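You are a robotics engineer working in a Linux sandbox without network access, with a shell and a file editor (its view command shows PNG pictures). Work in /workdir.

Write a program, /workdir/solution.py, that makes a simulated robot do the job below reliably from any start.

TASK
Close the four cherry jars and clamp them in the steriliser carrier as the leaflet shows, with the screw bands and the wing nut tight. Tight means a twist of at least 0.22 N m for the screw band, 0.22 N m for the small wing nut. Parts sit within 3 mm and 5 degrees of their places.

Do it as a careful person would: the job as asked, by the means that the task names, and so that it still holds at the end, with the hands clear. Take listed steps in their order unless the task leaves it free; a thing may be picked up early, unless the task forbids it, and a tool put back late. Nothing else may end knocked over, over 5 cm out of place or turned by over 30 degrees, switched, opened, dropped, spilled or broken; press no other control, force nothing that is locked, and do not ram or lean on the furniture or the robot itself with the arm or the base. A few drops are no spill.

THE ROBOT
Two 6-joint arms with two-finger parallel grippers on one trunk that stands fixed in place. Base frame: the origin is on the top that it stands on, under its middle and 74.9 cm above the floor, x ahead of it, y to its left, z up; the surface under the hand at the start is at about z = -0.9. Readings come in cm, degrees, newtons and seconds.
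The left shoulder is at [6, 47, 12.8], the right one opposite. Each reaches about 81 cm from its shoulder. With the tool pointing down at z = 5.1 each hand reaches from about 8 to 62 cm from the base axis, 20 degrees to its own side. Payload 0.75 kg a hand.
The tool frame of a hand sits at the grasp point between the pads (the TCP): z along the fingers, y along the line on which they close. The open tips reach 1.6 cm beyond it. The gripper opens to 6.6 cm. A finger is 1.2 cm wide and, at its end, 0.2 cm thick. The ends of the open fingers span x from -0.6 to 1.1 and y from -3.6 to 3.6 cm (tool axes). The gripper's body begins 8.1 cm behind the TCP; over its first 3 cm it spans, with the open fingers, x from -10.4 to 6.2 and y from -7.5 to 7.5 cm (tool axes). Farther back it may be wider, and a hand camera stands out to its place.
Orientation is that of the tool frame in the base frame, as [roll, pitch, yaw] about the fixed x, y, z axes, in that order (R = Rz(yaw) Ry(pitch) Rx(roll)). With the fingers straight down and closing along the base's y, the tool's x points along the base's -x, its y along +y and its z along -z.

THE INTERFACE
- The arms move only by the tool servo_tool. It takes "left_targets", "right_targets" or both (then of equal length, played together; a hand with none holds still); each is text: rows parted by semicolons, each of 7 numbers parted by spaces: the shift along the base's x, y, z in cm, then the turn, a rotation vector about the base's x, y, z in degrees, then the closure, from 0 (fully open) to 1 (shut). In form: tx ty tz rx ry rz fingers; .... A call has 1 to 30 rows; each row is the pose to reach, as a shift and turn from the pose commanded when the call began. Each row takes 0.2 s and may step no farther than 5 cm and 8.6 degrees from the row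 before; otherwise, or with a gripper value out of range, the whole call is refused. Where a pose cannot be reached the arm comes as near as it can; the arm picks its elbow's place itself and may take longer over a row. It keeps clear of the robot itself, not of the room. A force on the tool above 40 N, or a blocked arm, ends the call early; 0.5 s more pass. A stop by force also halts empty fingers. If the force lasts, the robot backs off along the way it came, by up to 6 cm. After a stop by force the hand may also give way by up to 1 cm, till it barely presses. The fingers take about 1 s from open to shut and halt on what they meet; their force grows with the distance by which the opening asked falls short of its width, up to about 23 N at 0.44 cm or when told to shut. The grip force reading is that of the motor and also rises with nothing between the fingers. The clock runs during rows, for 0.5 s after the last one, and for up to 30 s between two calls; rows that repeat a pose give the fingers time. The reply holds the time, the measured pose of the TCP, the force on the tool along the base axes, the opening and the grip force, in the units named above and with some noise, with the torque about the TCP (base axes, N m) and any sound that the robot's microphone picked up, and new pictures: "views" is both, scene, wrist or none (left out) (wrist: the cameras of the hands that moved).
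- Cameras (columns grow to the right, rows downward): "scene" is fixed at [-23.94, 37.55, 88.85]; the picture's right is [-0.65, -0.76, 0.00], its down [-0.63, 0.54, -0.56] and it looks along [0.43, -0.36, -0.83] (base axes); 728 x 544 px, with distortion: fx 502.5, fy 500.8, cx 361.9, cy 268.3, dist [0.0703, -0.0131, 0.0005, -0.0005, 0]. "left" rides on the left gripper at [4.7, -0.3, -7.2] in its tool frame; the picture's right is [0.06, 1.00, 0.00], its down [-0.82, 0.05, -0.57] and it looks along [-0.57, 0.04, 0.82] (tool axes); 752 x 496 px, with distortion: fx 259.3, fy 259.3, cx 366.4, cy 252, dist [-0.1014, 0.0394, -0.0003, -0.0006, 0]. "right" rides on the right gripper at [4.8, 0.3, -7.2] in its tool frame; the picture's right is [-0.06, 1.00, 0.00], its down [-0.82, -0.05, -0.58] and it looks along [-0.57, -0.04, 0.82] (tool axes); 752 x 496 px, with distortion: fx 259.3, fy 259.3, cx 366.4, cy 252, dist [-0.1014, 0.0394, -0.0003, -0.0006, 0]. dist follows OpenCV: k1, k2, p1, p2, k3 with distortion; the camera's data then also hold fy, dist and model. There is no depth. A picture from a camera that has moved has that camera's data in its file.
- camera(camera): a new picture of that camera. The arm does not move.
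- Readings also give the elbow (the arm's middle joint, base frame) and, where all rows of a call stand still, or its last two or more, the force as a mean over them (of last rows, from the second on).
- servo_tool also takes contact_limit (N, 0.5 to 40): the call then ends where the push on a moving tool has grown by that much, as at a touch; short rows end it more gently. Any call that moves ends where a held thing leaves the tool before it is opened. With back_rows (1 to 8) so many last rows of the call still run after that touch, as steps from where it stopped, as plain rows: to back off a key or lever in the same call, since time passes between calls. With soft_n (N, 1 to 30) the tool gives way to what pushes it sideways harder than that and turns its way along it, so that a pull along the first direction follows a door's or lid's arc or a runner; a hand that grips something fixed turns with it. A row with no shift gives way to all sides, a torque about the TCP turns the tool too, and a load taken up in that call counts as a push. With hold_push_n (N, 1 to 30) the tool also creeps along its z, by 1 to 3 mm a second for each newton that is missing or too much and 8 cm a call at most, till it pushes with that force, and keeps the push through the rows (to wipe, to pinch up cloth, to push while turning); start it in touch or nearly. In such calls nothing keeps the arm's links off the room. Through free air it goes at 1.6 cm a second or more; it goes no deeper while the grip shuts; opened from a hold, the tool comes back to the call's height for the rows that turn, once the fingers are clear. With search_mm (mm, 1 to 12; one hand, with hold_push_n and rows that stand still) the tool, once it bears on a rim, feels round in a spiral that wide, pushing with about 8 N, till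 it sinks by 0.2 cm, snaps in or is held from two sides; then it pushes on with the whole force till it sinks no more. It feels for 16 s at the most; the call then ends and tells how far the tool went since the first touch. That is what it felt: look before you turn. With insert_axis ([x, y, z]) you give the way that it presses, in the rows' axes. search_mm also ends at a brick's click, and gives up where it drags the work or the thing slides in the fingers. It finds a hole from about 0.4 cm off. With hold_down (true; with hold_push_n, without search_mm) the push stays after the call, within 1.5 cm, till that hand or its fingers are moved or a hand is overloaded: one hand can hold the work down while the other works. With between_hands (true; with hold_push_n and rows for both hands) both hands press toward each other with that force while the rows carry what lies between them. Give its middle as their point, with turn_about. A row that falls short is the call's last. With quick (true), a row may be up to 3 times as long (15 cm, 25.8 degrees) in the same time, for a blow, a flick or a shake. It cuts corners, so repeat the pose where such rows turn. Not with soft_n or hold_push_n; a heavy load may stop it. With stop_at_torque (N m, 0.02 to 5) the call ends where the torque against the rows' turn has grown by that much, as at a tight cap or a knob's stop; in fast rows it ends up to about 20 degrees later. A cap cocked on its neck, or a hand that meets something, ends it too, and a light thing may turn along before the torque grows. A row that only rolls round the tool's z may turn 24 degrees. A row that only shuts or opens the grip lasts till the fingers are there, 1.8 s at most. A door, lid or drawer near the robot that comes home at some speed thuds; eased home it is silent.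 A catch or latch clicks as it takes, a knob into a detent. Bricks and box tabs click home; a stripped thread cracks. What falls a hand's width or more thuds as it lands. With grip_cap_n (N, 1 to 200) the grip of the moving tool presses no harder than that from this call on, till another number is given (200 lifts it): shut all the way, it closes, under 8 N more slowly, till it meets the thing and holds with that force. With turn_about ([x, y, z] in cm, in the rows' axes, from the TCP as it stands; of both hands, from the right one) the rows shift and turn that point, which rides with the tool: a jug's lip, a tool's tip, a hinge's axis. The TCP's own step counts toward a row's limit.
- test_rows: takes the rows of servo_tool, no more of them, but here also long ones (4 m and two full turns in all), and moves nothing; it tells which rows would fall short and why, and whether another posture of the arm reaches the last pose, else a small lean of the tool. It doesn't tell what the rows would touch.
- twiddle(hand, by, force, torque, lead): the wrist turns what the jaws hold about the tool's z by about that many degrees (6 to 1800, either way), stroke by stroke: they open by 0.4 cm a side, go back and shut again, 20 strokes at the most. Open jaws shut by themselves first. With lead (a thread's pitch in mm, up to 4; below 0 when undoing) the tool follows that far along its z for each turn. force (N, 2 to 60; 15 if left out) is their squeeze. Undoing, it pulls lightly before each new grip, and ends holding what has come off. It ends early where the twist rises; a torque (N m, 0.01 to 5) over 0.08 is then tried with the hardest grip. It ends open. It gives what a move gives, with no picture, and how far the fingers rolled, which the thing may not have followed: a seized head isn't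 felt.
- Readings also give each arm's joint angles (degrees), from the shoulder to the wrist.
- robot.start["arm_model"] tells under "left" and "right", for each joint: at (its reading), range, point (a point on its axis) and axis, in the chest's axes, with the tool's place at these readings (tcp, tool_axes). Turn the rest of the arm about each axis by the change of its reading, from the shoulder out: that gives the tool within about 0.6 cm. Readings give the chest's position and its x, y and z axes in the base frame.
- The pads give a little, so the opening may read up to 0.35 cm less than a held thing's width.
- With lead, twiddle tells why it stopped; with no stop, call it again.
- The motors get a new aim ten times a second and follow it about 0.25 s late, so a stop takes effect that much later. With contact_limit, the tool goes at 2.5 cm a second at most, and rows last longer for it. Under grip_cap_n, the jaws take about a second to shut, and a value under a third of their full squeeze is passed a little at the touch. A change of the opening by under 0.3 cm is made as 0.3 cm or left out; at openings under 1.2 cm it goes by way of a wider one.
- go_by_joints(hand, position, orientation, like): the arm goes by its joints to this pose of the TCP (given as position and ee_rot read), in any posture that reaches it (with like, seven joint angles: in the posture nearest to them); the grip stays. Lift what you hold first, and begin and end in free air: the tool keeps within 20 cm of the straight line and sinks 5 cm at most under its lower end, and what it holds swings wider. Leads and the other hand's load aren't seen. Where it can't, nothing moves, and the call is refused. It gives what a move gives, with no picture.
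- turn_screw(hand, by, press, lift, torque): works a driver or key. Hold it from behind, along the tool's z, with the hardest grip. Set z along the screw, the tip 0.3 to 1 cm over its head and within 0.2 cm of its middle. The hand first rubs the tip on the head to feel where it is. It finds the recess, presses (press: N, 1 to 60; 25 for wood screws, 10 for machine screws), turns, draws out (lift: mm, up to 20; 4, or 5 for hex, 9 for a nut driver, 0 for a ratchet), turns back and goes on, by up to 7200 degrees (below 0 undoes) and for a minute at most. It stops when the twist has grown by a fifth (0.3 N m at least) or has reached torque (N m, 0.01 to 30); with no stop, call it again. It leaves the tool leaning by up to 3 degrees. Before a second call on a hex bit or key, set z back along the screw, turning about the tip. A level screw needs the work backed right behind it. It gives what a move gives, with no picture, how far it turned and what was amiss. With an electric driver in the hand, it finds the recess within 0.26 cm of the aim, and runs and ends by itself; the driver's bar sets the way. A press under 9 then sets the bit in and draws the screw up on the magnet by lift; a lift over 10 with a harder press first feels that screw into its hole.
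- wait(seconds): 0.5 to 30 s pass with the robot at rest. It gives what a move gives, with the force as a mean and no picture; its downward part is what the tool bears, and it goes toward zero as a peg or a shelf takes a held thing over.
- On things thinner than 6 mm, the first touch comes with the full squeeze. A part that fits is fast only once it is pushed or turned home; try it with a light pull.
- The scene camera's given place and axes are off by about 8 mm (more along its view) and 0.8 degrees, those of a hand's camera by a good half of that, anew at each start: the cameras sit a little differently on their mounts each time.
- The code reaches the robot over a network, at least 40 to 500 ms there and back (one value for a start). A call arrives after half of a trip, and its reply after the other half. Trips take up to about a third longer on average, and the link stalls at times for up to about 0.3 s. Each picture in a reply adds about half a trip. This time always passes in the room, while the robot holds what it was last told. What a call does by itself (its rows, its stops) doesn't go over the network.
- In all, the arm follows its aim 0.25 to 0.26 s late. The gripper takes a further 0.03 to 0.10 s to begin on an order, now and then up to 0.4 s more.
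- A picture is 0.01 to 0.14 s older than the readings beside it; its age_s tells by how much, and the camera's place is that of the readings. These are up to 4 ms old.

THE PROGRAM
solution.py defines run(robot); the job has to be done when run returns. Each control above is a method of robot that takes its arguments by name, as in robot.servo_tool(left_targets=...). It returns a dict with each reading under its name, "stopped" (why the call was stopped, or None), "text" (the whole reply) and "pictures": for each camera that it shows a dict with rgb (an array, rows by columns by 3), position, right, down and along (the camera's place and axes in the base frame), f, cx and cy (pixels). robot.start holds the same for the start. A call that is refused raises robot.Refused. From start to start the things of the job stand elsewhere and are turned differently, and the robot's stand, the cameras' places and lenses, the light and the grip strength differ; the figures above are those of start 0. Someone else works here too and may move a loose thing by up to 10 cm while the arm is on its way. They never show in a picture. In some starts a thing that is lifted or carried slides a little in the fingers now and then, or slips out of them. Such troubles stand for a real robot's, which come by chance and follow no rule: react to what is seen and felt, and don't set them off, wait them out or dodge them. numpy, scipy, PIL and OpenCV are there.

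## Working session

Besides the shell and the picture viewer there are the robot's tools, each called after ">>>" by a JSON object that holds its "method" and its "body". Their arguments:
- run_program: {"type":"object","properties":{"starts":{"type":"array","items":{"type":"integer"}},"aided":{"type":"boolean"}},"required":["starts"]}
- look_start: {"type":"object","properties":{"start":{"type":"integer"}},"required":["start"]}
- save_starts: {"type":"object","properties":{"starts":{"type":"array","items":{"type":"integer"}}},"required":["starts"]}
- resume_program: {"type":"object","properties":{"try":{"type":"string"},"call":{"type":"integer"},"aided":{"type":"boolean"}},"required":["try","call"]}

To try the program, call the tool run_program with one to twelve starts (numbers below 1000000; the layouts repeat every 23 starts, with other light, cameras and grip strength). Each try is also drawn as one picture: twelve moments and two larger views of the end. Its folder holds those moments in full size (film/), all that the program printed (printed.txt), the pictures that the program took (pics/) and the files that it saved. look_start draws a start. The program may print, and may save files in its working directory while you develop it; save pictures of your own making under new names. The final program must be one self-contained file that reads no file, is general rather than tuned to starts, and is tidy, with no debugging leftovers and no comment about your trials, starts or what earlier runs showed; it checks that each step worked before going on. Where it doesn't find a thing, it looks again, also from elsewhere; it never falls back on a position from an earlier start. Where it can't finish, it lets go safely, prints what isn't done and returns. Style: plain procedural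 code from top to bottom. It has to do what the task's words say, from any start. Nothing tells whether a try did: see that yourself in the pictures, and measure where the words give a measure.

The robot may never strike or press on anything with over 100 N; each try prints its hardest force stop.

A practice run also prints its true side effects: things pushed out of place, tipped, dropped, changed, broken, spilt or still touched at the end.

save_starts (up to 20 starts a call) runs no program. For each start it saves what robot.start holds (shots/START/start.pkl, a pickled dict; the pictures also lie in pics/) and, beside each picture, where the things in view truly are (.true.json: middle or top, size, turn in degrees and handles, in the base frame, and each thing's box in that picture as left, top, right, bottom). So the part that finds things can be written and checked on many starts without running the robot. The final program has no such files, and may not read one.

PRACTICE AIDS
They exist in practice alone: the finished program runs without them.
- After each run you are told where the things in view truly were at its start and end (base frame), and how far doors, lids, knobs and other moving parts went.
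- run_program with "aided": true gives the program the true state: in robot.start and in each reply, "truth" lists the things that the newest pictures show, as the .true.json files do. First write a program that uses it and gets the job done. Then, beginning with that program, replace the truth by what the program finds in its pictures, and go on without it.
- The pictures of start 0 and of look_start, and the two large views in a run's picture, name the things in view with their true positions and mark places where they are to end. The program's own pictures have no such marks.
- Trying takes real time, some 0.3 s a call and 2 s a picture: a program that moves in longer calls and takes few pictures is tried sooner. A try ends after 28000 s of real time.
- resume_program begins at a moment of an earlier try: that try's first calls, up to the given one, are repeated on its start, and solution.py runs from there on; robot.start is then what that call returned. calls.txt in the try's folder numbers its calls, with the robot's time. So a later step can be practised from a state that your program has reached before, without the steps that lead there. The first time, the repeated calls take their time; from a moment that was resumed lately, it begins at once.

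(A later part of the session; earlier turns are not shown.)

>>> {"method": "run_program", "body": {"starts": [82,83,84,85,86,87,88,89,90,91,92,94]}}

```text
start 82: the program ran to its end; ended at 1543 s after 1071 calls; force stops 0; side effects: none; picture: runs/052_start82/film.png
truly, at the start (base frame, cm): small cherry jar middle [49.5, 0.4, 3.5], turned 106.0 degrees; glass stopper middle [43.7, -18.8, 0.8], turned -171.0 degrees; small cherry jar middle [28.7, 48.1, 3.5], turned 86.0 degrees; glass stopper middle [34.4, -13.1, 0.8], turned -64.0 degrees; small cherry jar middle [25.9, 16.7, 3.5], turned 3.0 degrees; glass stopper middle [51.8, -29.9, 0.8], turned 140.0 degrees; small cherry jar middle [4.9, 27.8, 3.5], turned 178.0 degrees; glass stopper middle [32.6, -24.1, 0.8], turned -80.0 degrees; hold-down cross middle [40.7, 25.8, 1.0], turned -94.0 degrees; screw band middle [23.1, -31.6, 0.7], turned -113.0 degrees; screw band middle [41.1, -35.3, 0.7], turned 83.0 degrees; screw band middle [7.5, -17.3, 0.7], turned -166.0 degrees; screw band middle [24.4, -17.1, 0.7], turned 108.0 degrees; small wing nut middle [18.1, 19.4, 0.8], turned -109.0 degrees; steriliser carrier middle [29.0, 2.0, 6.2], turned -84.0 degrees; leaflet middle [68.1, 15.7, 13.1], turned -82.0 degrees
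truly, at the end (base frame, cm): small cherry jar middle [33.7, -1.8, 4.3], turned 146.0 degrees; glass stopper middle [25.3, -2.6, 8.2], turned -171.0 degrees; small cherry jar middle [25.3, -2.7, 4.3], turned -32.0 degrees; glass stopper middle [24.4, 5.7, 8.2], turned -15.0 degrees; small cherry jar middle [24.3, 5.7, 4.3], turned -19.0 degrees; glass stopper middle [32.7, 6.8, 8.2], turned 160.0 degrees; small cherry jar middle [32.7, 6.8, 4.3], turned -131.0 degrees; glass stopper middle [33.7, -1.8, 8.2], turned -72.0 degrees; hold-down cross middle [29.0, 2.0, 10.3], turned -128.0 degrees; screw band middle [33.7, -1.8, 7.7], turned -17.0 degrees; screw band middle [24.3, 5.7, 7.7], turned -36.0 degrees; screw band middle [25.3, -2.7, 7.7], turned -48.0 degrees; screw band middle [32.7, 6.8, 7.7], turned -145.0 degrees; small wing nut middle [29.0, 2.0, 12.3], turned 6.0 degrees
A band is tight at 0.35 N m.
A band is tight at 0.34 N m.
A band is tight at 0.34 N m.
A band is tight at 0.35 N m.
A nut is tight at 0.46 N m.
Done: the jars are closed and clamped.

start 83: the program ran to its end; ended at 1565 s after 1047 calls; force stops 0; side effects: none; picture: runs/052_start83/film.png
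truly, at the start (base frame, cm): small cherry jar middle [45.4, 16.3, 3.5], turned -165.0 degrees; glass stopper middle [15.1, -7.3, 0.9], turned -27.0 degrees; small cherry jar middle [20.9, 47.5, 3.5], turned -65.0 degrees; glass stopper middle [4.8, -25.2, 0.9], turned 161.0 degrees; small cherry jar middle [34.2, 39.8, 3.5], turned 109.0 degrees; glass stopper middle [51.8, -6.1, 0.9], turned -51.0 degrees; small cherry jar middle [32.3, 30.7, 3.5], turned -85.0 degrees; glass stopper middle [36.6, -19.5, 0.9], turned -4.0 degrees; hold-down cross middle [52.2, 33.6, 1.0], turned 90.0 degrees; screw band middle [28.0, -25.4, 0.7], turned -80.0 degrees; screw band middle [19.2, -17.2, 0.7], turned 115.0 degrees; screw band middle [47.7, 5.2, 0.7], turned 61.0 degrees; screw band middle [33.1, -5.1, 0.7], turned -97.0 degrees; small wing nut middle [16.3, 23.9, 0.8], turned -65.0 degrees; steriliser carrier middle [29.5, 10.1, 6.2], turned -92.0 degrees; leaflet middle [73.9, 15.7, 13.2], turned -99.0 degrees
truly, at the end (base frame, cm): small cherry jar middle [25.0, 6.2, 4.3], turned 104.0 degrees; glass stopper middle [34.0, 14.3, 8.3], turned -72.0 degrees; small cherry jar middle [33.6, 5.8, 4.3], turned -169.0 degrees; glass stopper middle [25.0, 6.3, 8.3], turned 112.0 degrees; small cherry jar middle [33.9, 14.3, 4.3], turned 95.0 degrees; glass stopper middle [25.4, 14.6, 8.3], turned -116.0 degrees; small cherry jar middle [25.3, 14.6, 4.3], turned -147.0 degrees; glass stopper middle [33.6, 5.9, 8.3], turned -21.0 degrees; hold-down cross middle [29.5, 10.2, 10.3], turned 43.0 degrees; screw band middle [33.6, 5.8, 7.8], turned 90.0 degrees; screw band middle [25.0, 6.2, 7.8], turned -101.0 degrees; screw band middle [25.3, 14.6, 7.8], turned 173.0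 degrees; screw band middle [33.9, 14.3, 7.8], turned 108.0 degrees; small wing nut middle [29.5, 10.2, 12.3], turned 12.0 degrees; steriliser carrier middle [29.5, 10.2, 6.2], turned -92.0 degrees
A band is tight at 0.36 N m.
A band is tight at 0.35 N m.
A band is tight at 0.36 N m.
A band is tight at 0.38 N m.
A nut is tight at 0.43 N m.
Done: the jars are closed and clamped.

start 84: the program ran to its end; ended at 1588 s after 1114 calls; force stops 0; side effects: none; picture: runs/052_start84/film.png
truly, at the start (base frame, cm): small cherry jar middle [49.4, 2.2, 3.4], turned 7.0 degrees; glass stopper middle [46.0, -8.0, 0.7], turned -74.0 degrees; small cherry jar middle [12.2, 15.3, 3.4], turned -137.0 degrees; glass stopper middle [3.0, -30.2, 0.7], turned -132.0 degrees; small cherry jar middle [7.6, 31.3, 3.4], turned 164.0 degrees; glass stopper middle [51.4, -15.8, 0.7], turned -167.0 degrees; small cherry jar middle [20.4, 25.5, 3.4], turned -18.0 degrees; glass stopper middle [34.9, -21.3, 0.7], turned 119.0 degrees; hold-down cross middle [49.8, 18.6, 0.9], turned -120.0 degrees; screw band middle [24.5, -36.4, 0.6], turned -91.0 degrees; screw band middle [38.8, -36.5, 0.6], turned -14.0 degrees; screw band middle [20.9, -17.9, 0.6], turned 71.0 degrees; screw band middle [49.9, -23.8, 0.6], turned 78.0 degrees; small wing nut middle [35.5, 29.6, 0.7], turned -133.0 degrees; steriliser carrier middle [27.6, -2.6, 6.0], turned -91.0 degrees
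truly, at the end (base frame, cm): small cherry jar middle [31.7, -6.9, 4.2], turned 42.0 degrees; glass stopper middle [23.3, -6.7, 8.1], turned -77.0 degrees; small cherry jar middle [23.5, 1.7, 4.2], turned -157.0 degrees; glass stopper middle [31.9, 1.4, 8.1], turned 131.0 degrees; small cherry jar middle [23.3, -6.7, 4.2], turned -93.0 degrees; glass stopper middle [31.8, -6.9, 8.1], turned -149.0 degrees; small cherry jar middle [31.9, 1.5, 4.2], turned -16.0 degrees; glass stopper middle [23.6, 1.7, 8.1], turned 130.0 degrees; hold-down cross middle [27.6, -2.4, 10.1], turned -136.0 degrees; screw band middle [23.5, 1.7, 7.6], turned 109.0 degrees; screw band middle [31.7, -6.9, 7.6], turned 98.0 degrees; screw band middle [31.9, 1.5, 7.6], turned 135.0 degrees; screw band middle [23.3, -6.7, 7.6], turned -93.0 degrees; small wing nut middle [27.6, -2.5, 12.1], turned -160.0 degrees
A band is tight at 0.35 N m.
A band is tight at 0.35 N m.
A band is tight at 0.36 N m.
A band is tight at 0.33 N m.
A nut is tight at 0.42 N m.
Done: the jars are closed and clamped.

start 85: the program ran to its end; ended at 1559 s after 1114 calls; force stops 0; side effects: none; picture: runs/052_start85/film.png
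truly, at the start (base frame, cm): small cherry jar middle [23.6, 15.2, 3.4], turned -86.0 degrees; glass stopper middle [21.5, -39.9, 0.8], turned -1.0 degrees; small cherry jar middle [6.7, 8.9, 3.4], turned 39.0 degrees; glass stopper middle [32.1, -20.2, 0.8], turned 130.0 degrees; small cherry jar middle [53.1, 21.0, 3.4], turned -16.0 degrees; glass stopper middle [23.6, -21.4, 0.8], turned 168.0 degrees; small cherry jar middle [22.7, 24.7, 3.4], turned -150.0 degrees; glass stopper middle [31.3, -31.0, 0.8], turned 38.0 degrees; hold-down cross middle [36.4, 19.7, 0.9], turned 85.0 degrees; screw band middle [12.0, -28.3, 0.6], turned -153.0 degrees; screw band middle [11.4, -12.5, 0.6], turned -81.0 degrees; screw band middle [45.6, -10.1, 0.6], turned -114.0 degrees; screw band middle [51.1, -22.8, 0.6], turned -104.0 degrees; small wing nut middle [14.0, 20.3, 0.7], turned 72.0 degrees; steriliser carrier middle [28.4, -3.2, 6.1], turned -94.0 degrees; leaflet middle [72.2, 4.6, 13.1], turned -89.0 degrees
truly, at the end (base frame, cm): small cherry jar middle [32.7, 0.6, 4.2], turned -77.0 degrees; glass stopper middle [24.5, 1.1, 8.2], turned 17.0 degrees; small cherry jar middle [32.3, -7.8, 4.2], turned 130.0 degrees; glass stopper middle [32.2, -7.8, 8.2], turned 145.0 degrees; small cherry jar middle [24.5, 1.1, 4.2], turned -89.0 degrees; glass stopper middle [32.7, 0.6, 8.2], turned 116.0 degrees; small cherry jar middle [23.8, -7.2, 4.2], turned -85.0 degrees; glass stopper middle [23.8, -7.3, 8.2], turned 41.0 degrees; hold-down cross middle [28.3, -3.3, 10.2], turned 42.0 degrees; screw band middle [32.3, -7.8, 7.7], turned 38.0 degrees; screw band middle [24.5, 1.1, 7.7], turned 66.0 degrees; screw band middle [23.8, -7.2, 7.7], turned 49.0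 degrees; screw band middle [32.7, 0.6, 7.7], turned 36.0 degrees; small wing nut middle [28.3, -3.2, 12.2], turned -137.0 degrees
A band is tight at 0.35 N m.
A band is tight at 0.34 N m.
A band is tight at 0.35 N m.
A band is tight at 0.36 N m.
A nut is tight at 0.45 N m.
Done: the jars are closed and clamped.

start 86: the program ran to its end; ended at 1686 s after 1153 calls; force stops 0; side effects: none; picture: runs/052_start86/film.png
truly, at the start (base frame, cm): small cherry jar middle [52.7, 24.2, 2.7], turned 151.0 degrees; glass stopper middle [14.4, -6.8, 0.0], turned 75.0 degrees; small cherry jar middle [22.4, 23.8, 2.7], turned -9.0 degrees; glass stopper middle [17.9, -14.7, 0.0], turned -80.0 degrees; small cherry jar middle [36.1, 24.5, 2.7], turned -166.0 degrees; glass stopper middle [37.4, -31.5, 0.0], turned -55.0 degrees; small cherry jar middle [7.5, 21.5, 2.7], turned -152.0 degrees; glass stopper middle [7.9, -24.9, 0.0], turned -178.0 degrees; hold-down cross middle [50.0, 4.4, 0.2], turned 173.0 degrees; screw band middle [21.0, -31.7, -0.1], turned 172.0 degrees; screw band middle [47.3, -35.1, -0.1], turned 127.0 degrees; screw band middle [51.3, -13.6, -0.1], turned 164.0 degrees; screw band middle [32.8, -15.6, -0.1], turned -9.0 degrees; small wing nut middle [15.6, 32.1, 0.0], turned -85.0 degrees; steriliser carrier middle [28.8, 0.7, 5.3], turned -87.0 degrees; leaflet middle [70.9, 4.6, 12.3], turned -88.0 degrees
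truly, at the end (base frame, cm): small cherry jar middle [32.9, 5.1, 3.5], turned 138.0 degrees; glass stopper middle [33.0, 5.0, 7.4], turned 78.0 degrees; small cherry jar middle [24.3, 4.7, 3.5], turned -37.0 degrees; glass stopper middle [24.3, 4.7, 7.4], turned -111.0 degrees; small cherry jar middle [33.2, -3.5, 3.5], turned -29.0 degrees; glass stopper middle [24.9, -3.9, 7.4], turned -73.0 degrees; small cherry jar middle [24.9, -3.9, 3.5], turned 162.0 degrees; glass stopper middle [33.1, -3.5, 7.4], turned 136.0 degrees; hold-down cross middle [28.8, 0.7, 9.4], turned 138.0 degrees; screw band middle [24.9, -3.9, 6.9], turned -45.0 degrees; screw band middle [33.2, -3.5, 6.9], turned -115.0 degrees; screw band middle [32.9, 5.1, 6.9], turned -62.0 degrees; screw band middle [24.4, 4.7, 6.9], turned -164.0 degrees; small wing nut middle [28.8, 0.6, 11.4], turned -42.0 degrees
A band is tight at 0.35 N m.
A band is tight at 0.36 N m.
A band is missing or would not go in; looking over the table again.
A band is tight at 0.37 N m.
A band is tight at 0.35 N m.
A nut is tight at 0.44 N m.
Done: the jars are closed and clamped.

start 87: the program ran to its end; ended at 1477 s after 1030 calls; force stops 0; side effects: none; picture: runs/052_start87/film.png
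truly, at the start (base frame, cm): small cherry jar middle [32.3, 21.2, 3.0], turned -171.0 degrees; glass stopper middle [10.9, -2.4, 0.3], turned -101.0 degrees; small cherry jar middle [9.4, 12.7, 3.0], turned 117.0 degrees; glass stopper middle [36.4, -17.3, 0.3], turned 119.0 degrees; small cherry jar middle [36.8, 50.6, 3.0], turned 142.0 degrees; glass stopper middle [54.4, 15.6, 0.3], turned -144.0 degrees; small cherry jar middle [18.1, 34.7, 3.0], turned 23.0 degrees; glass stopper middle [54.7, -20.9, 0.3], turned -176.0 degrees; hold-down cross middle [49.5, 37.1, 0.5], turned -91.0 degrees; screw band middle [26.8, -23.2, 0.2], turned 90.0 degrees; screw band middle [28.7, -37.5, 0.2], turned -74.0 degrees; screw band middle [13.8, -17.2, 0.2], turned -7.0 degrees; screw band middle [47.0, -13.0, 0.2], turned -2.0 degrees; small wing nut middle [23.5, 49.8, 0.3], turned 71.0 degrees; steriliser carrier middle [31.6, 4.5, 5.6], turned -91.0 degrees; leaflet middle [73.5, 6.6, 12.6], turned -91.0 degrees
truly, at the end (base frame, cm): small cherry jar middle [27.1, 0.5, 3.7], turned 111.0 degrees; glass stopper middle [35.8, 8.8, 7.7], turned -78.0 degrees; small cherry jar middle [35.9, 8.8, 3.7], turned 172.0 degrees; glass stopper middle [35.6, 0.3, 7.7], turned 127.0 degrees; small cherry jar middle [27.4, 9.0, 3.7], turned 40.0 degrees; glass stopper middle [27.4, 9.0, 7.7], turned 159.0 degrees; small cherry jar middle [35.6, 0.2, 3.7], turned -52.0 degrees; glass stopper middle [27.1, 0.5, 7.7], turned -179.0 degrees; hold-down cross middle [31.5, 4.7, 9.7], turned -139.0 degrees; screw band middle [35.6, 0.2, 7.2], turned -167.0 degrees; screw band middle [27.1, 0.5, 7.2], turned 99.0 degrees; screw band middle [35.9, 8.8, 7.2], turned 106.0 degrees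; screw band middle [27.4, 9.0, 7.2], turned -161.0 degrees; small wing nut middle [31.6, 4.6, 11.7], turned 75.0 degrees
A band is tight at 0.35 N m.
A band is tight at 0.35 N m.
A band is tight at 0.38 N m.
A band is tight at 0.35 N m.
A nut is tight at 0.41 N m.
Done: the jars are closed and clamped.

start 88: the program ran to its end; ended at 1783 s after 1157 calls; force stops 0; side effects: none; picture: runs/052_start88/film.png
truly, at the start (base frame, cm): small cherry jar middle [15.3, 7.7, 2.9], turned -74.0 degrees; glass stopper middle [51.4, 7.8, 0.2], turned 102.0 degrees; small cherry jar middle [14.8, 21.4, 2.9], turned 9.0 degrees; glass stopper middle [41.0, -25.0, 0.2], turned 1.0 degrees; small cherry jar middle [40.0, 16.3, 2.9], turned -87.0 degrees; glass stopper middle [29.4, -28.7, 0.2], turned -45.0 degrees; small cherry jar middle [31.9, 26.3, 2.9], turned -88.0 degrees; glass stopper middle [16.2, -20.6, 0.2], turned -87.0 degrees; hold-down cross middle [48.5, 32.2, 0.4], turned 66.0 degrees; screw band middle [38.8, -34.0, 0.1], turned 164.0 degrees; screw band middle [51.3, -5.4, 0.1], turned -146.0 degrees; screw band middle [51.5, -24.8, 0.1], turned -44.0 degrees; screw band middle [37.1, -16.0, 0.1], turned 85.0 degrees; small wing nut middle [25.8, 14.4, 0.2], turned -73.0 degrees; steriliser carrier middle [32.3, -1.0, 5.6], turned -84.0 degrees; leaflet middle [70.8, -5.0, 12.6], turned -93.0 degrees
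truly, at the end (base frame, cm): small cherry jar middle [36.9, -4.9, 3.7], turned -75.0 degrees; glass stopper middle [36.0, 3.6, 7.6], turned 35.0 degrees; small cherry jar middle [28.4, -5.7, 3.7], turned 108.0 degrees; glass stopper middle [28.4, -5.8, 7.6], turned 9.0 degrees; small cherry jar middle [27.5, 2.7, 3.7], turned -139.0 degrees; glass stopper middle [36.9, -4.9, 7.6], turned -16.0 degrees; small cherry jar middle [36.1, 3.6, 3.7], turned 147.0 degrees; glass stopper middle [27.5, 2.6, 7.6], turned -95.0 degrees; hold-down cross middle [32.2, -1.1, 9.7], turned -39.0 degrees; screw band middle [36.9, -4.9, 7.1], turned 37.0 degrees; screw band middle [36.1, 3.6, 7.1], turned -6.0 degrees; screw band middle [27.5, 2.7, 7.1], turned 139.0 degrees; screw band middle [28.4, -5.7, 7.1], turned -30.0 degrees; small wing nut middle [32.2, -1.1, 11.7], turned -170.0 degrees
A band is tight at 0.37 N m.
A band is tight at 0.36 N m.
A band is tight at 0.35 N m.
A band is tight at 0.35 N m.
A nut is missing or would not go in; looking over the table again.
A nut is tight at 0.41 N m.
Done: the jars are closed and clamped.

start 89: the program ran to its end; ended at 2351 s after 1257 calls; force stops 0; side effects: none; picture: runs/052_start89/film.png
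truly, at the start (base frame, cm): small cherry jar middle [10.8, 25.6, 3.1], turned -149.0 degrees; glass stopper middle [13.0, -8.2, 0.4], turned -49.0 degrees; small cherry jar middle [37.9, 46.0, 3.1], turned 18.0 degrees; glass stopper middle [49.6, -22.8, 0.4], turned 158.0 degrees; small cherry jar middle [38.1, 29.5, 3.1], turned -122.0 degrees; glass stopper middle [46.1, -7.7, 0.4], turned 58.0 degrees; small cherry jar middle [17.3, 35.4, 3.1], turned 42.0 degrees; glass stopper middle [37.0, -14.3, 0.4], turned 118.0 degrees; hold-down cross middle [59.4, 26.4, 0.6], turned 80.0 degrees; screw band middle [36.5, -36.9, 0.3], turned -104.0 degrees; screw band middle [38.2, -25.7, 0.3], turned -114.0 degrees; screw band middle [51.2, 8.1, 0.3], turned 86.0 degrees; screw band middle [24.4, -28.2, 0.3], turned 22.0 degrees; small wing nut middle [12.6, 2.3, 0.4], turned 2.0 degrees; steriliser carrier middle [31.2, 5.8, 5.7], turned -93.0 degrees; leaflet middle [73.6, -6.4, 12.7], turned -101.0 degrees
truly, at the end (base frame, cm): small cherry jar middle [26.9, 1.8, 3.8], turned 171.0 degrees; glass stopper middle [35.7, 9.9, 7.8], turned -93.0 degrees; small cherry jar middle [27.2, 10.3, 3.8], turned -85.0 degrees; glass stopper middle [27.2, 10.3, 7.8], turned -9.0 degrees; small cherry jar middle [35.7, 9.9, 3.8], turned -126.0 degrees; glass stopper middle [35.1, 1.5, 7.8], turned 87.0 degrees; small cherry jar middle [35.1, 1.5, 3.8], turned 172.0 degrees; glass stopper middle [26.8, 1.8, 7.8], turned 110.0 degrees; hold-down cross middle [31.2, 5.9, 9.8], turned 43.0 degrees; screw band middle [27.2, 10.3, 7.3], turned 34.0 degrees; screw band middle [35.1, 1.5, 7.3], turned 91.0 degrees; screw band middle [35.7, 9.9, 7.3], turned -175.0 degrees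; screw band middle [26.9, 1.8, 7.3], turned -172.0 degrees; small wing nut middle [31.3, 5.9, 11.8], turned -31.0 degrees
A jar is missing or would not go in; looking over the table again.
The right arm halted: stopped in row 8 (right hand): the held thing left the tool; the commanded pose is now the measured one
A stopper is missing or would not go in; looking over the table again.
A stopper is missing or would not go in; looking over the table again.
A band is tight at 0.37 N m.
A band is tight at 0.35 N m.
A band is tight at 0.36 N m.
The right arm halted: stopped in row 6 (right hand): the held thing left the tool; the commanded pose is now the measured one
A band is missing or would not go in; looking over the table again.
A band is missing or would not go in; looking over the table again.
A band is tight at 0.38 N m.
A nut is tight at 0.42 N m.
Done: the jars are closed and clamped.

start 90: the program ran to its end; ended at 1683 s after 1142 calls; force stops 0; side effects: none; picture: runs/052_start90/film.png
truly, at the start (base frame, cm): small cherry jar middle [17.7, 18.8, 3.4], turned -151.0 degrees; glass stopper middle [33.6, -43.7, 0.8], turned -45.0 degrees; small cherry jar middle [16.0, 29.4, 3.4], turned -134.0 degrees; glass stopper middle [27.6, -24.3, 0.8], turned 104.0 degrees; small cherry jar middle [33.0, 13.8, 3.4], turned 118.0 degrees; glass stopper middle [42.2, -31.7, 0.8], turned -125.0 degrees; small cherry jar middle [29.0, 23.5, 3.4], turned -110.0 degrees; glass stopper middle [52.2, -10.5, 0.8], turned -67.0 degrees; hold-down cross middle [48.9, 18.3, 0.9], turned -121.0 degrees; screw band middle [24.3, -40.9, 0.6], turned 122.0 degrees; screw band middle [10.3, -11.7, 0.6], turned -11.0 degrees; screw band middle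 [51.3, 0.5, 0.6], turned 62.0 degrees; screw band middle [6.7, -29.8, 0.6], turned -68.0 degrees; small wing nut middle [38.7, 38.7, 0.7], turned -68.0 degrees
truly, at the end (base frame, cm): small cherry jar middle [24.6, 0.8, 4.2], turned 177.0 degrees; glass stopper middle [32.4, -8.3, 8.2], turned 3.0 degrees; small cherry jar middle [33.1, 0.1, 4.2], turned -114.0 degrees; glass stopper middle [24.1, -7.7, 8.2], turned 80.0 degrees; small cherry jar middle [32.4, -8.3, 4.2], turned 120.0 degrees; glass stopper middle [24.6, 0.8, 8.2], turned -113.0 degrees; small cherry jar middle [24.1, -7.7, 4.2], turned 153.0 degrees; glass stopper middle [33.0, 0.1, 8.2], turned -49.0 degrees; hold-down cross middle [28.5, -3.7, 10.2], turned -139.0 degrees; screw band middle [32.4, -8.3, 7.7], turned -6.0 degrees; screw band middle [33.1, 0.1, 7.7], turned 95.0 degrees; screw band middle [24.6, 0.8, 7.7], turned 174.0 degrees; screw band middle [24.1, -7.7, 7.7], turned 41.0 degrees; small wing nut middle [28.6, -3.7, 12.2], turned 137.0 degrees
A band is tight at 0.33 N m.
A band is tight at 0.34 N m.
A band is tight at 0.37 N m.
A band is tight at 0.37 N m.
A nut is tight at 0.41 N m.
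Done: the jars are closed and clamped.

start 91: the program ran to its end; ended at 1567 s after 1054 calls; force stops 0; side effects: none; picture: runs/052_start91/film.png
truly, at the start (base frame, cm): small cherry jar middle [42.2, 7.4, 3.2], turned -162.0 degrees; glass stopper middle [45.8, -17.5, 0.5], turned -4.0 degrees; small cherry jar middle [21.6, 30.0, 3.2], turned 60.0 degrees; glass stopper middle [36.9, -12.9, 0.5], turned 106.0 degrees; small cherry jar middle [37.4, 21.5, 3.2], turned -121.0 degrees; glass stopper middle [17.1, -12.6, 0.5], turned 119.0 degrees; small cherry jar middle [36.5, 31.0, 3.2], turned -62.0 degrees; glass stopper middle [28.0, -10.9, 0.5], turned 82.0 degrees; hold-down cross middle [56.2, 29.0, 0.7], turned 66.0 degrees; screw band middle [18.6, -22.4, 0.4], turned 49.0 degrees; screw band middle [2.1, -17.4, 0.4], turned 7.0 degrees; screw band middle [46.1, -4.8, 0.4], turned -42.0 degrees; screw band middle [30.6, -20.3, 0.4], turned -7.0 degrees; small wing nut middle [6.1, 11.8, 0.5], turned -91.0 degrees; steriliser carrier middle [26.9, 5.7, 5.8], turned -95.0 degrees; leaflet middle [64.3, -5.0, 12.8], turned -99.0 degrees
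truly, at the end (base frame, cm): small cherry jar middle [30.7, 1.0, 4.0], turned -22.0 degrees; glass stopper middle [23.0, 10.4, 7.9], turned 41.0 degrees; small cherry jar middle [22.2, 1.9, 4.0], turned -16.0 degrees; glass stopper middle [30.7, 1.1, 7.9], turned 110.0 degrees; small cherry jar middle [31.5, 9.6, 4.0], turned -104.0 degrees; glass stopper middle [31.5, 9.7, 7.9], turned 88.0 degrees; small cherry jar middle [23.0, 10.4, 4.0], turned -123.0 degrees; glass stopper middle [22.2, 1.9, 7.9], turned 66.0 degrees; hold-down cross middle [26.8, 5.7, 10.0], turned -50.0 degrees; screw band middle [22.2, 1.9, 7.4], turned -150.0 degrees; screw band middle [31.5, 9.6, 7.4], turned 155.0 degrees; screw band middle [23.0, 10.4, 7.4], turned 149.0 degrees; screw band middle [30.7, 1.0, 7.4], turned -172.0 degrees; small wing nut middle [26.9, 5.7, 12.0], turned -167.0 degrees
A band is tight at 0.37 N m.
A band is tight at 0.37 N m.
A band is tight at 0.36 N m.
A band is tight at 0.35 N m.
A nut is tight at 0.40 N m.
Done: the jars are closed and clamped.

start 92: the program ran to its end; ended at 1664 s after 1167 calls; force stops 0; side effects: none; picture: runs/052_start92/film.png
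truly, at the start (base frame, cm): small cherry jar middle [27.0, 24.0, 3.0], turned -29.0 degrees; glass stopper middle [9.7, 12.1, 0.3], turned 5.0 degrees; small cherry jar middle [41.2, 42.2, 3.0], turned 117.0 degrees; glass stopper middle [51.5, -11.2, 0.3], turned 162.0 degrees; small cherry jar middle [47.1, 30.8, 3.0], turned 66.0 degrees; glass stopper middle [36.0, -15.7, 0.3], turned -10.0 degrees; small cherry jar middle [6.6, 27.0, 3.0], turned -125.0 degrees; glass stopper middle [28.6, -17.4, 0.3], turned -96.0 degrees; hold-down cross middle [48.3, 14.6, 0.5], turned -48.0 degrees; screw band middle [24.1, -40.5, 0.2], turned -132.0 degrees; screw band middle [5.9, -17.0, 0.2], turned -101.0 degrees; screw band middle [49.7, -2.3, 0.2], turned 10.0 degrees; screw band middle [40.2, -28.8, 0.2], turned -85.0 degrees; small wing nut middle [20.8, 32.8, 0.3], turned 16.0 degrees; steriliser carrier middle [27.3, 3.9, 5.6], turned -87.0 degrees; leaflet middle [72.1, 3.6, 12.6], turned -85.0 degrees
truly, at the end (base frame, cm): small cherry jar middle [31.2, 8.5, 3.8], turned -80.0 degrees; glass stopper middle [31.3, 8.5, 7.7], turned -124.0 degrees; small cherry jar middle [22.8, 8.0, 3.8], turned 10.0 degrees; glass stopper middle [22.8, 8.0, 7.7], turned -174.0 degrees; small cherry jar middle [23.3, -0.5, 3.8], turned -40.0 degrees; glass stopper middle [23.3, -0.5, 7.7], turned -29.0 degrees; small cherry jar middle [31.7, -0.1, 3.8], turned 70.0 degrees; glass stopper middle [31.7, -0.1, 7.7], turned -97.0 degrees; hold-down cross middle [27.3, 4.0, 9.8], turned -132.0 degrees; screw band middle [23.3, -0.5, 7.2], turned 43.0 degrees; screw band middle [31.7, -0.1, 7.2], turned -46.0 degrees; screw band middle [31.2, 8.5, 7.2], turned 94.0 degrees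; screw band middle [22.8, 8.0, 7.2], turned 129.0 degrees; small wing nut middle [27.3, 4.0, 11.8], turned 9.0 degrees
The left arm halted: stopped in row 6 (left hand): the held thing left the tool; the commanded pose is now the measured one
A stopper is missing or would not go in; looking over the table again.
The left arm halted: stopped in row 4 (left hand): the held thing left the tool; the commanded pose is now the measured one
A stopper is missing or would not go in; looking over the table again.
A band is tight at 0.34 N m.
A band is tight at 0.37 N m.
A band is tight at 0.38 N m.
A band is tight at 0.35 N m.
A nut is tight at 0.40 N m.
Done: the jars are closed and clamped.

start 94: the program ran to its end; ended at 1838 s after 1233 calls; force stops 0; side effects: none; picture: runs/052_start94/film.png
truly, at the start (base frame, cm): small cherry jar middle [10.0, 2.8, 2.9], turned 47.0 degrees; glass stopper middle [35.1, -32.0, 0.3], turned 61.0 degrees; small cherry jar middle [31.4, 42.1, 2.9], turned -173.0 degrees; glass stopper middle [3.2, -17.0, 0.3], turned -136.0 degrees; small cherry jar middle [48.8, 5.1, 2.9], turned 122.0 degrees; glass stopper middle [59.3, 7.7, 0.3], turned -61.0 degrees; small cherry jar middle [20.8, 21.0, 2.9], turned -24.0 degrees; glass stopper middle [53.4, -26.0, 0.3], turned 175.0 degrees; hold-down cross middle [53.8, 26.4, 0.4], turned 95.0 degrees; screw band middle [26.9, -21.7, 0.2], turned 75.0 degrees; screw band middle [16.0, -27.3, 0.2], turned -124.0 degrees; screw band middle [39.2, -10.6, 0.2], turned -157.0 degrees; screw band middle [43.5, -25.4, 0.2], turned 164.0 degrees; small wing nut middle [38.7, 23.3, 0.2], turned 136.0 degrees; steriliser carrier middle [31.0, 5.1, 5.6], turned -87.0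 degrees; leaflet middle [75.1, 17.7, 12.6], turned -85.0 degrees
truly, at the end (base frame, cm): small cherry jar middle [34.8, 9.7, 3.7], turned 75.0 degrees; glass stopper middle [26.4, 9.3, 7.7], turned 103.0 degrees; small cherry jar middle [35.3, 1.3, 3.7], turned 172.0 degrees; glass stopper middle [35.3, 1.3, 7.7], turned 167.0 degrees; small cherry jar middle [26.4, 9.2, 3.7], turned 75.0 degrees; glass stopper middle [34.8, 9.7, 7.7], turned -1.0 degrees; small cherry jar middle [26.9, 0.7, 3.7], turned -82.0 degrees; glass stopper middle [26.9, 0.8, 7.7], turned 175.0 degrees; hold-down cross middle [31.0, 5.2, 9.7], turned 48.0 degrees; screw band middle [34.8, 9.7, 7.2], turned 24.0 degrees; screw band middle [26.9, 0.7, 7.2], turned 22.0 degrees; screw band middle [35.3, 1.3, 7.2], turned 53.0 degrees; screw band middle [26.4, 9.2, 7.2], turned 18.0 degrees; small wing nut middle [30.9, 5.2, 11.7], turned -160.0 degrees
The right arm halted: stopped in row 3 (right hand): the held thing left the tool; the commanded pose is now the measured one
A stopper is missing or would not go in; looking over the table again.
The left arm halted: stopped in row 7 (left hand): the held thing left the tool; the commanded pose is now the measured one
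A stopper is missing or would not go in; looking over the table again.
A stopper is missing or would not go in; looking over the table again.
A band is tight at 0.34 N m.
A band is tight at 0.36 N m.
A band is tight at 0.39 N m.
A band is tight at 0.34 N m.
A nut is tight at 0.43 N m.
Done: the jars are closed and clamped.
```

View /workdir/runs/052_start89/film.png

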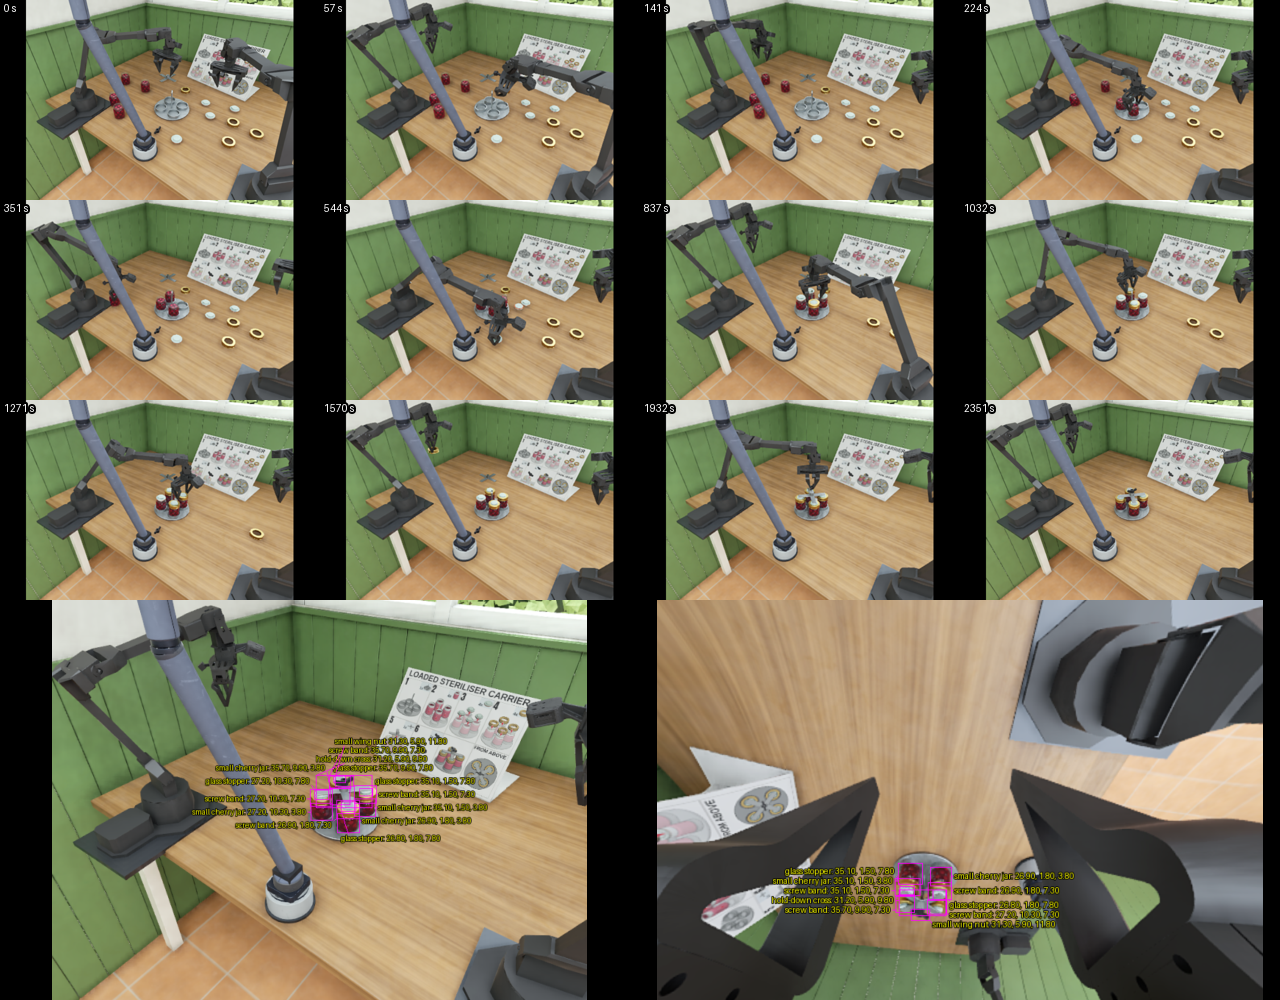

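>>> {"method": "run_program", "body": {"starts": [93,97]}}

```text
start 93: the program ran to its end; ended at 1745 s after 1082 calls; force stops 0; side effects: none; picture: runs/053_start93/film.png
truly, at the start (base frame, cm): small cherry jar middle [43.1, 3.7, 3.1], turned -80.0 degrees; glass stopper middle [13.5, -10.2, 0.5], turned 57.0 degrees; small cherry jar middle [9.0, 26.5, 3.1], turned 171.0 degrees; glass stopper middle [10.0, -21.4, 0.5], turned 178.0 degrees; small cherry jar middle [-3.1, 33.5, 3.1], turned -82.0 degrees; glass stopper middle [43.2, -6.3, 0.5], turned -124.0 degrees; small cherry jar middle [25.6, 35.5, 3.1], turned -57.0 degrees; glass stopper middle [34.1, -29.2, 0.5], turned -107.0 degrees; hold-down cross middle [45.0, 21.7, 0.6], turned -90.0 degrees; screw band middle [17.2, -37.1, 0.3], turned 7.0 degrees; screw band middle [32.4, -8.8, 0.3], turned 83.0 degrees; screw band middle [24.0, -11.5, 0.3], turned -11.0 degrees; screw band middle [33.1, -20.4, 0.3], turned -3.0 degrees; small wing nut middle [20.9, 21.8, 0.4], turned -151.0 degrees; steriliser carrier middle [24.0, 6.2, 5.8], turned -85.0 degrees; leaflet middle [68.4, 6.8, 12.8], turned -80.0 degrees
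truly, at the end (base frame, cm): small cherry jar middle [28.5, 2.3, 3.9], turned -63.0 degrees; glass stopper middle [27.8, 10.8, 7.9], turned 13.0 degrees; small cherry jar middle [27.9, 10.9, 3.9], turned 87.0 degrees; glass stopper middle [20.2, 1.7, 7.9], turned 159.0 degrees; small cherry jar middle [19.4, 10.2, 3.9], turned -57.0 degrees; glass stopper middle [28.6, 2.3, 7.9], turned -108.0 degrees; small cherry jar middle [20.1, 1.6, 3.9], turned -135.0 degrees; glass stopper middle [19.3, 10.2, 7.9], turned -69.0 degrees; hold-down cross middle [24.0, 6.3, 9.9], turned -131.0 degrees; screw band middle [19.4, 10.2, 7.4], turned 41.0 degrees; screw band middle [28.5, 2.3, 7.4], turned 174.0 degrees; screw band middle [27.9, 10.9, 7.4], turned 126.0 degrees; screw band middle [20.1, 1.6, 7.4], turned 166.0 degrees; small wing nut middle [24.0, 6.2, 11.9], turned 136.0 degrees
A jar is missing or would not go in; looking over the table again.
A band is tight at 0.37 N m.
A band is tight at 0.37 N m.
A band is tight at 0.34 N m.
A band is tight at 0.37 N m.
A nut is tight at 0.46 N m.
Done: the jars are closed and clamped.

start 97: the simulator could not run this start; take another
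```

```bash
cd /workdir; cmp solution.py dev/final_052.py && cmp solution.py runs/053_start93/solution.py && cmp solution.py runs/052_start82/solution.py && echo "same file as was tried"
grep -n -i -E "open\(|pickle|truth|DEV\b|debug|trial|imwrite|sleep|start [0-9]|TODO" solution.py; echo "-- comments"; grep -n "#" solution.py | grep -v -- "-----" | cut -c1-150
python3 - <<'E'
import ast,collections
t=ast.parse(open('solution.py').read())
used=collections.Counter(n.id for n in ast.walk(t) if isinstance(n,ast.Name) and isinstance(n.ctx,ast.Load))
names=[n.name for n in t.body if isinstance(n,ast.FunctionDef)]+[x.id for n in t.body if isinstance(n,ast.Assign) for g in n.targets for x in ast.walk(g) if isinstance(x,ast.Name)]+[(a.asname or a.name) for n in t.body if isinstance(n,(ast.Import,ast.ImportFrom)) for a in n.names]
print('unused:',[n for n in names if not used[n]])
E
for d in runs/052_* runs/053_start93; do echo $d slips $(grep -c "left the tool" $d/printed.txt) searches $(grep -c "looking over" $d/printed.txt); done
```

```text
same file as was tried
-- comments
12:# The robot.
114:# A finger's outline in the tool frame, with y counted from its pad.
126:# Each shape stands on its foot. Its edges are rings (x, y, radius, z, side that shows: 1 near,
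127:# -1 far, 0 both), walls (radius, z from, z to) and lines; its solids are tubes (x, y, inner and
128:# outer radius, z from, z to). It is sought by its edges at one level, by its tone, or by both.
432:# How far off an arm may be: its six joint zeros, the pose of its base and that of its camera.
505:SAG = np.array([0, 0.7, 0.6, 0, 0.1, 0])                # how far each joint rests beyond its command
506:SLACK = np.array([0.2, 0.5, 0.42, 0.1, 0.13, 0.25])     # how far friction lets each joint trail
507:STIFFNESS = np.array([43, 265, 227, 78, 37, 10.4])      # N m per radian
669:# The robot's mast and arm bases as posts: x, y, radius, height over the table.
746:# Where the left hand looks from (x, y, z, heading) and at (x, y); the right hand mirrors it.
749:# Views of the carrier: distance toward the shoulder, sideways and up, and the hand's roll.
833:# Where the parts end, in the carrier's frame; a band and the nut on the start of their thread.
836:# How each is held: the height and width of the pinch and its place along the tool's x, the turns of the
837:# hand to the part and the turn after which the grip repeats; how far the part can slide in the fingers,
838:# how deep it goes into its seat, and how much of that may be left when it is let go.
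1177:        # A stopper hangs a little short of home, as the fingertips meet the jar's rim first.
1179:        # The nut sinks so little that the rod's top has to be felt first.
1184:            # The cross may catch on the step below the rod's thread.
1215:# The turn of one stroke, the height of the part's foot when home, the push (N) while it runs down
1216:# and at most while it is tightened, and the twist (N m) to aim for.
unused: []
runs/052_start82 slips 0 searches 0
runs/052_start83 slips 0 searches 0
runs/052_start84 slips 0 searches 0
runs/052_start85 slips 0 searches 0
runs/052_start86 slips 0 searches 1
runs/052_start87 slips 0 searches 0
runs/052_start88 slips 0 searches 1
runs/052_start89 slips 2 searches 5
runs/052_start90 slips 0 searches 0
runs/052_start91 slips 0 searches 0
runs/052_start92 slips 2 searches 2
runs/052_start94 slips 2 searches 3
runs/053_start93 slips 0 searches 1
```

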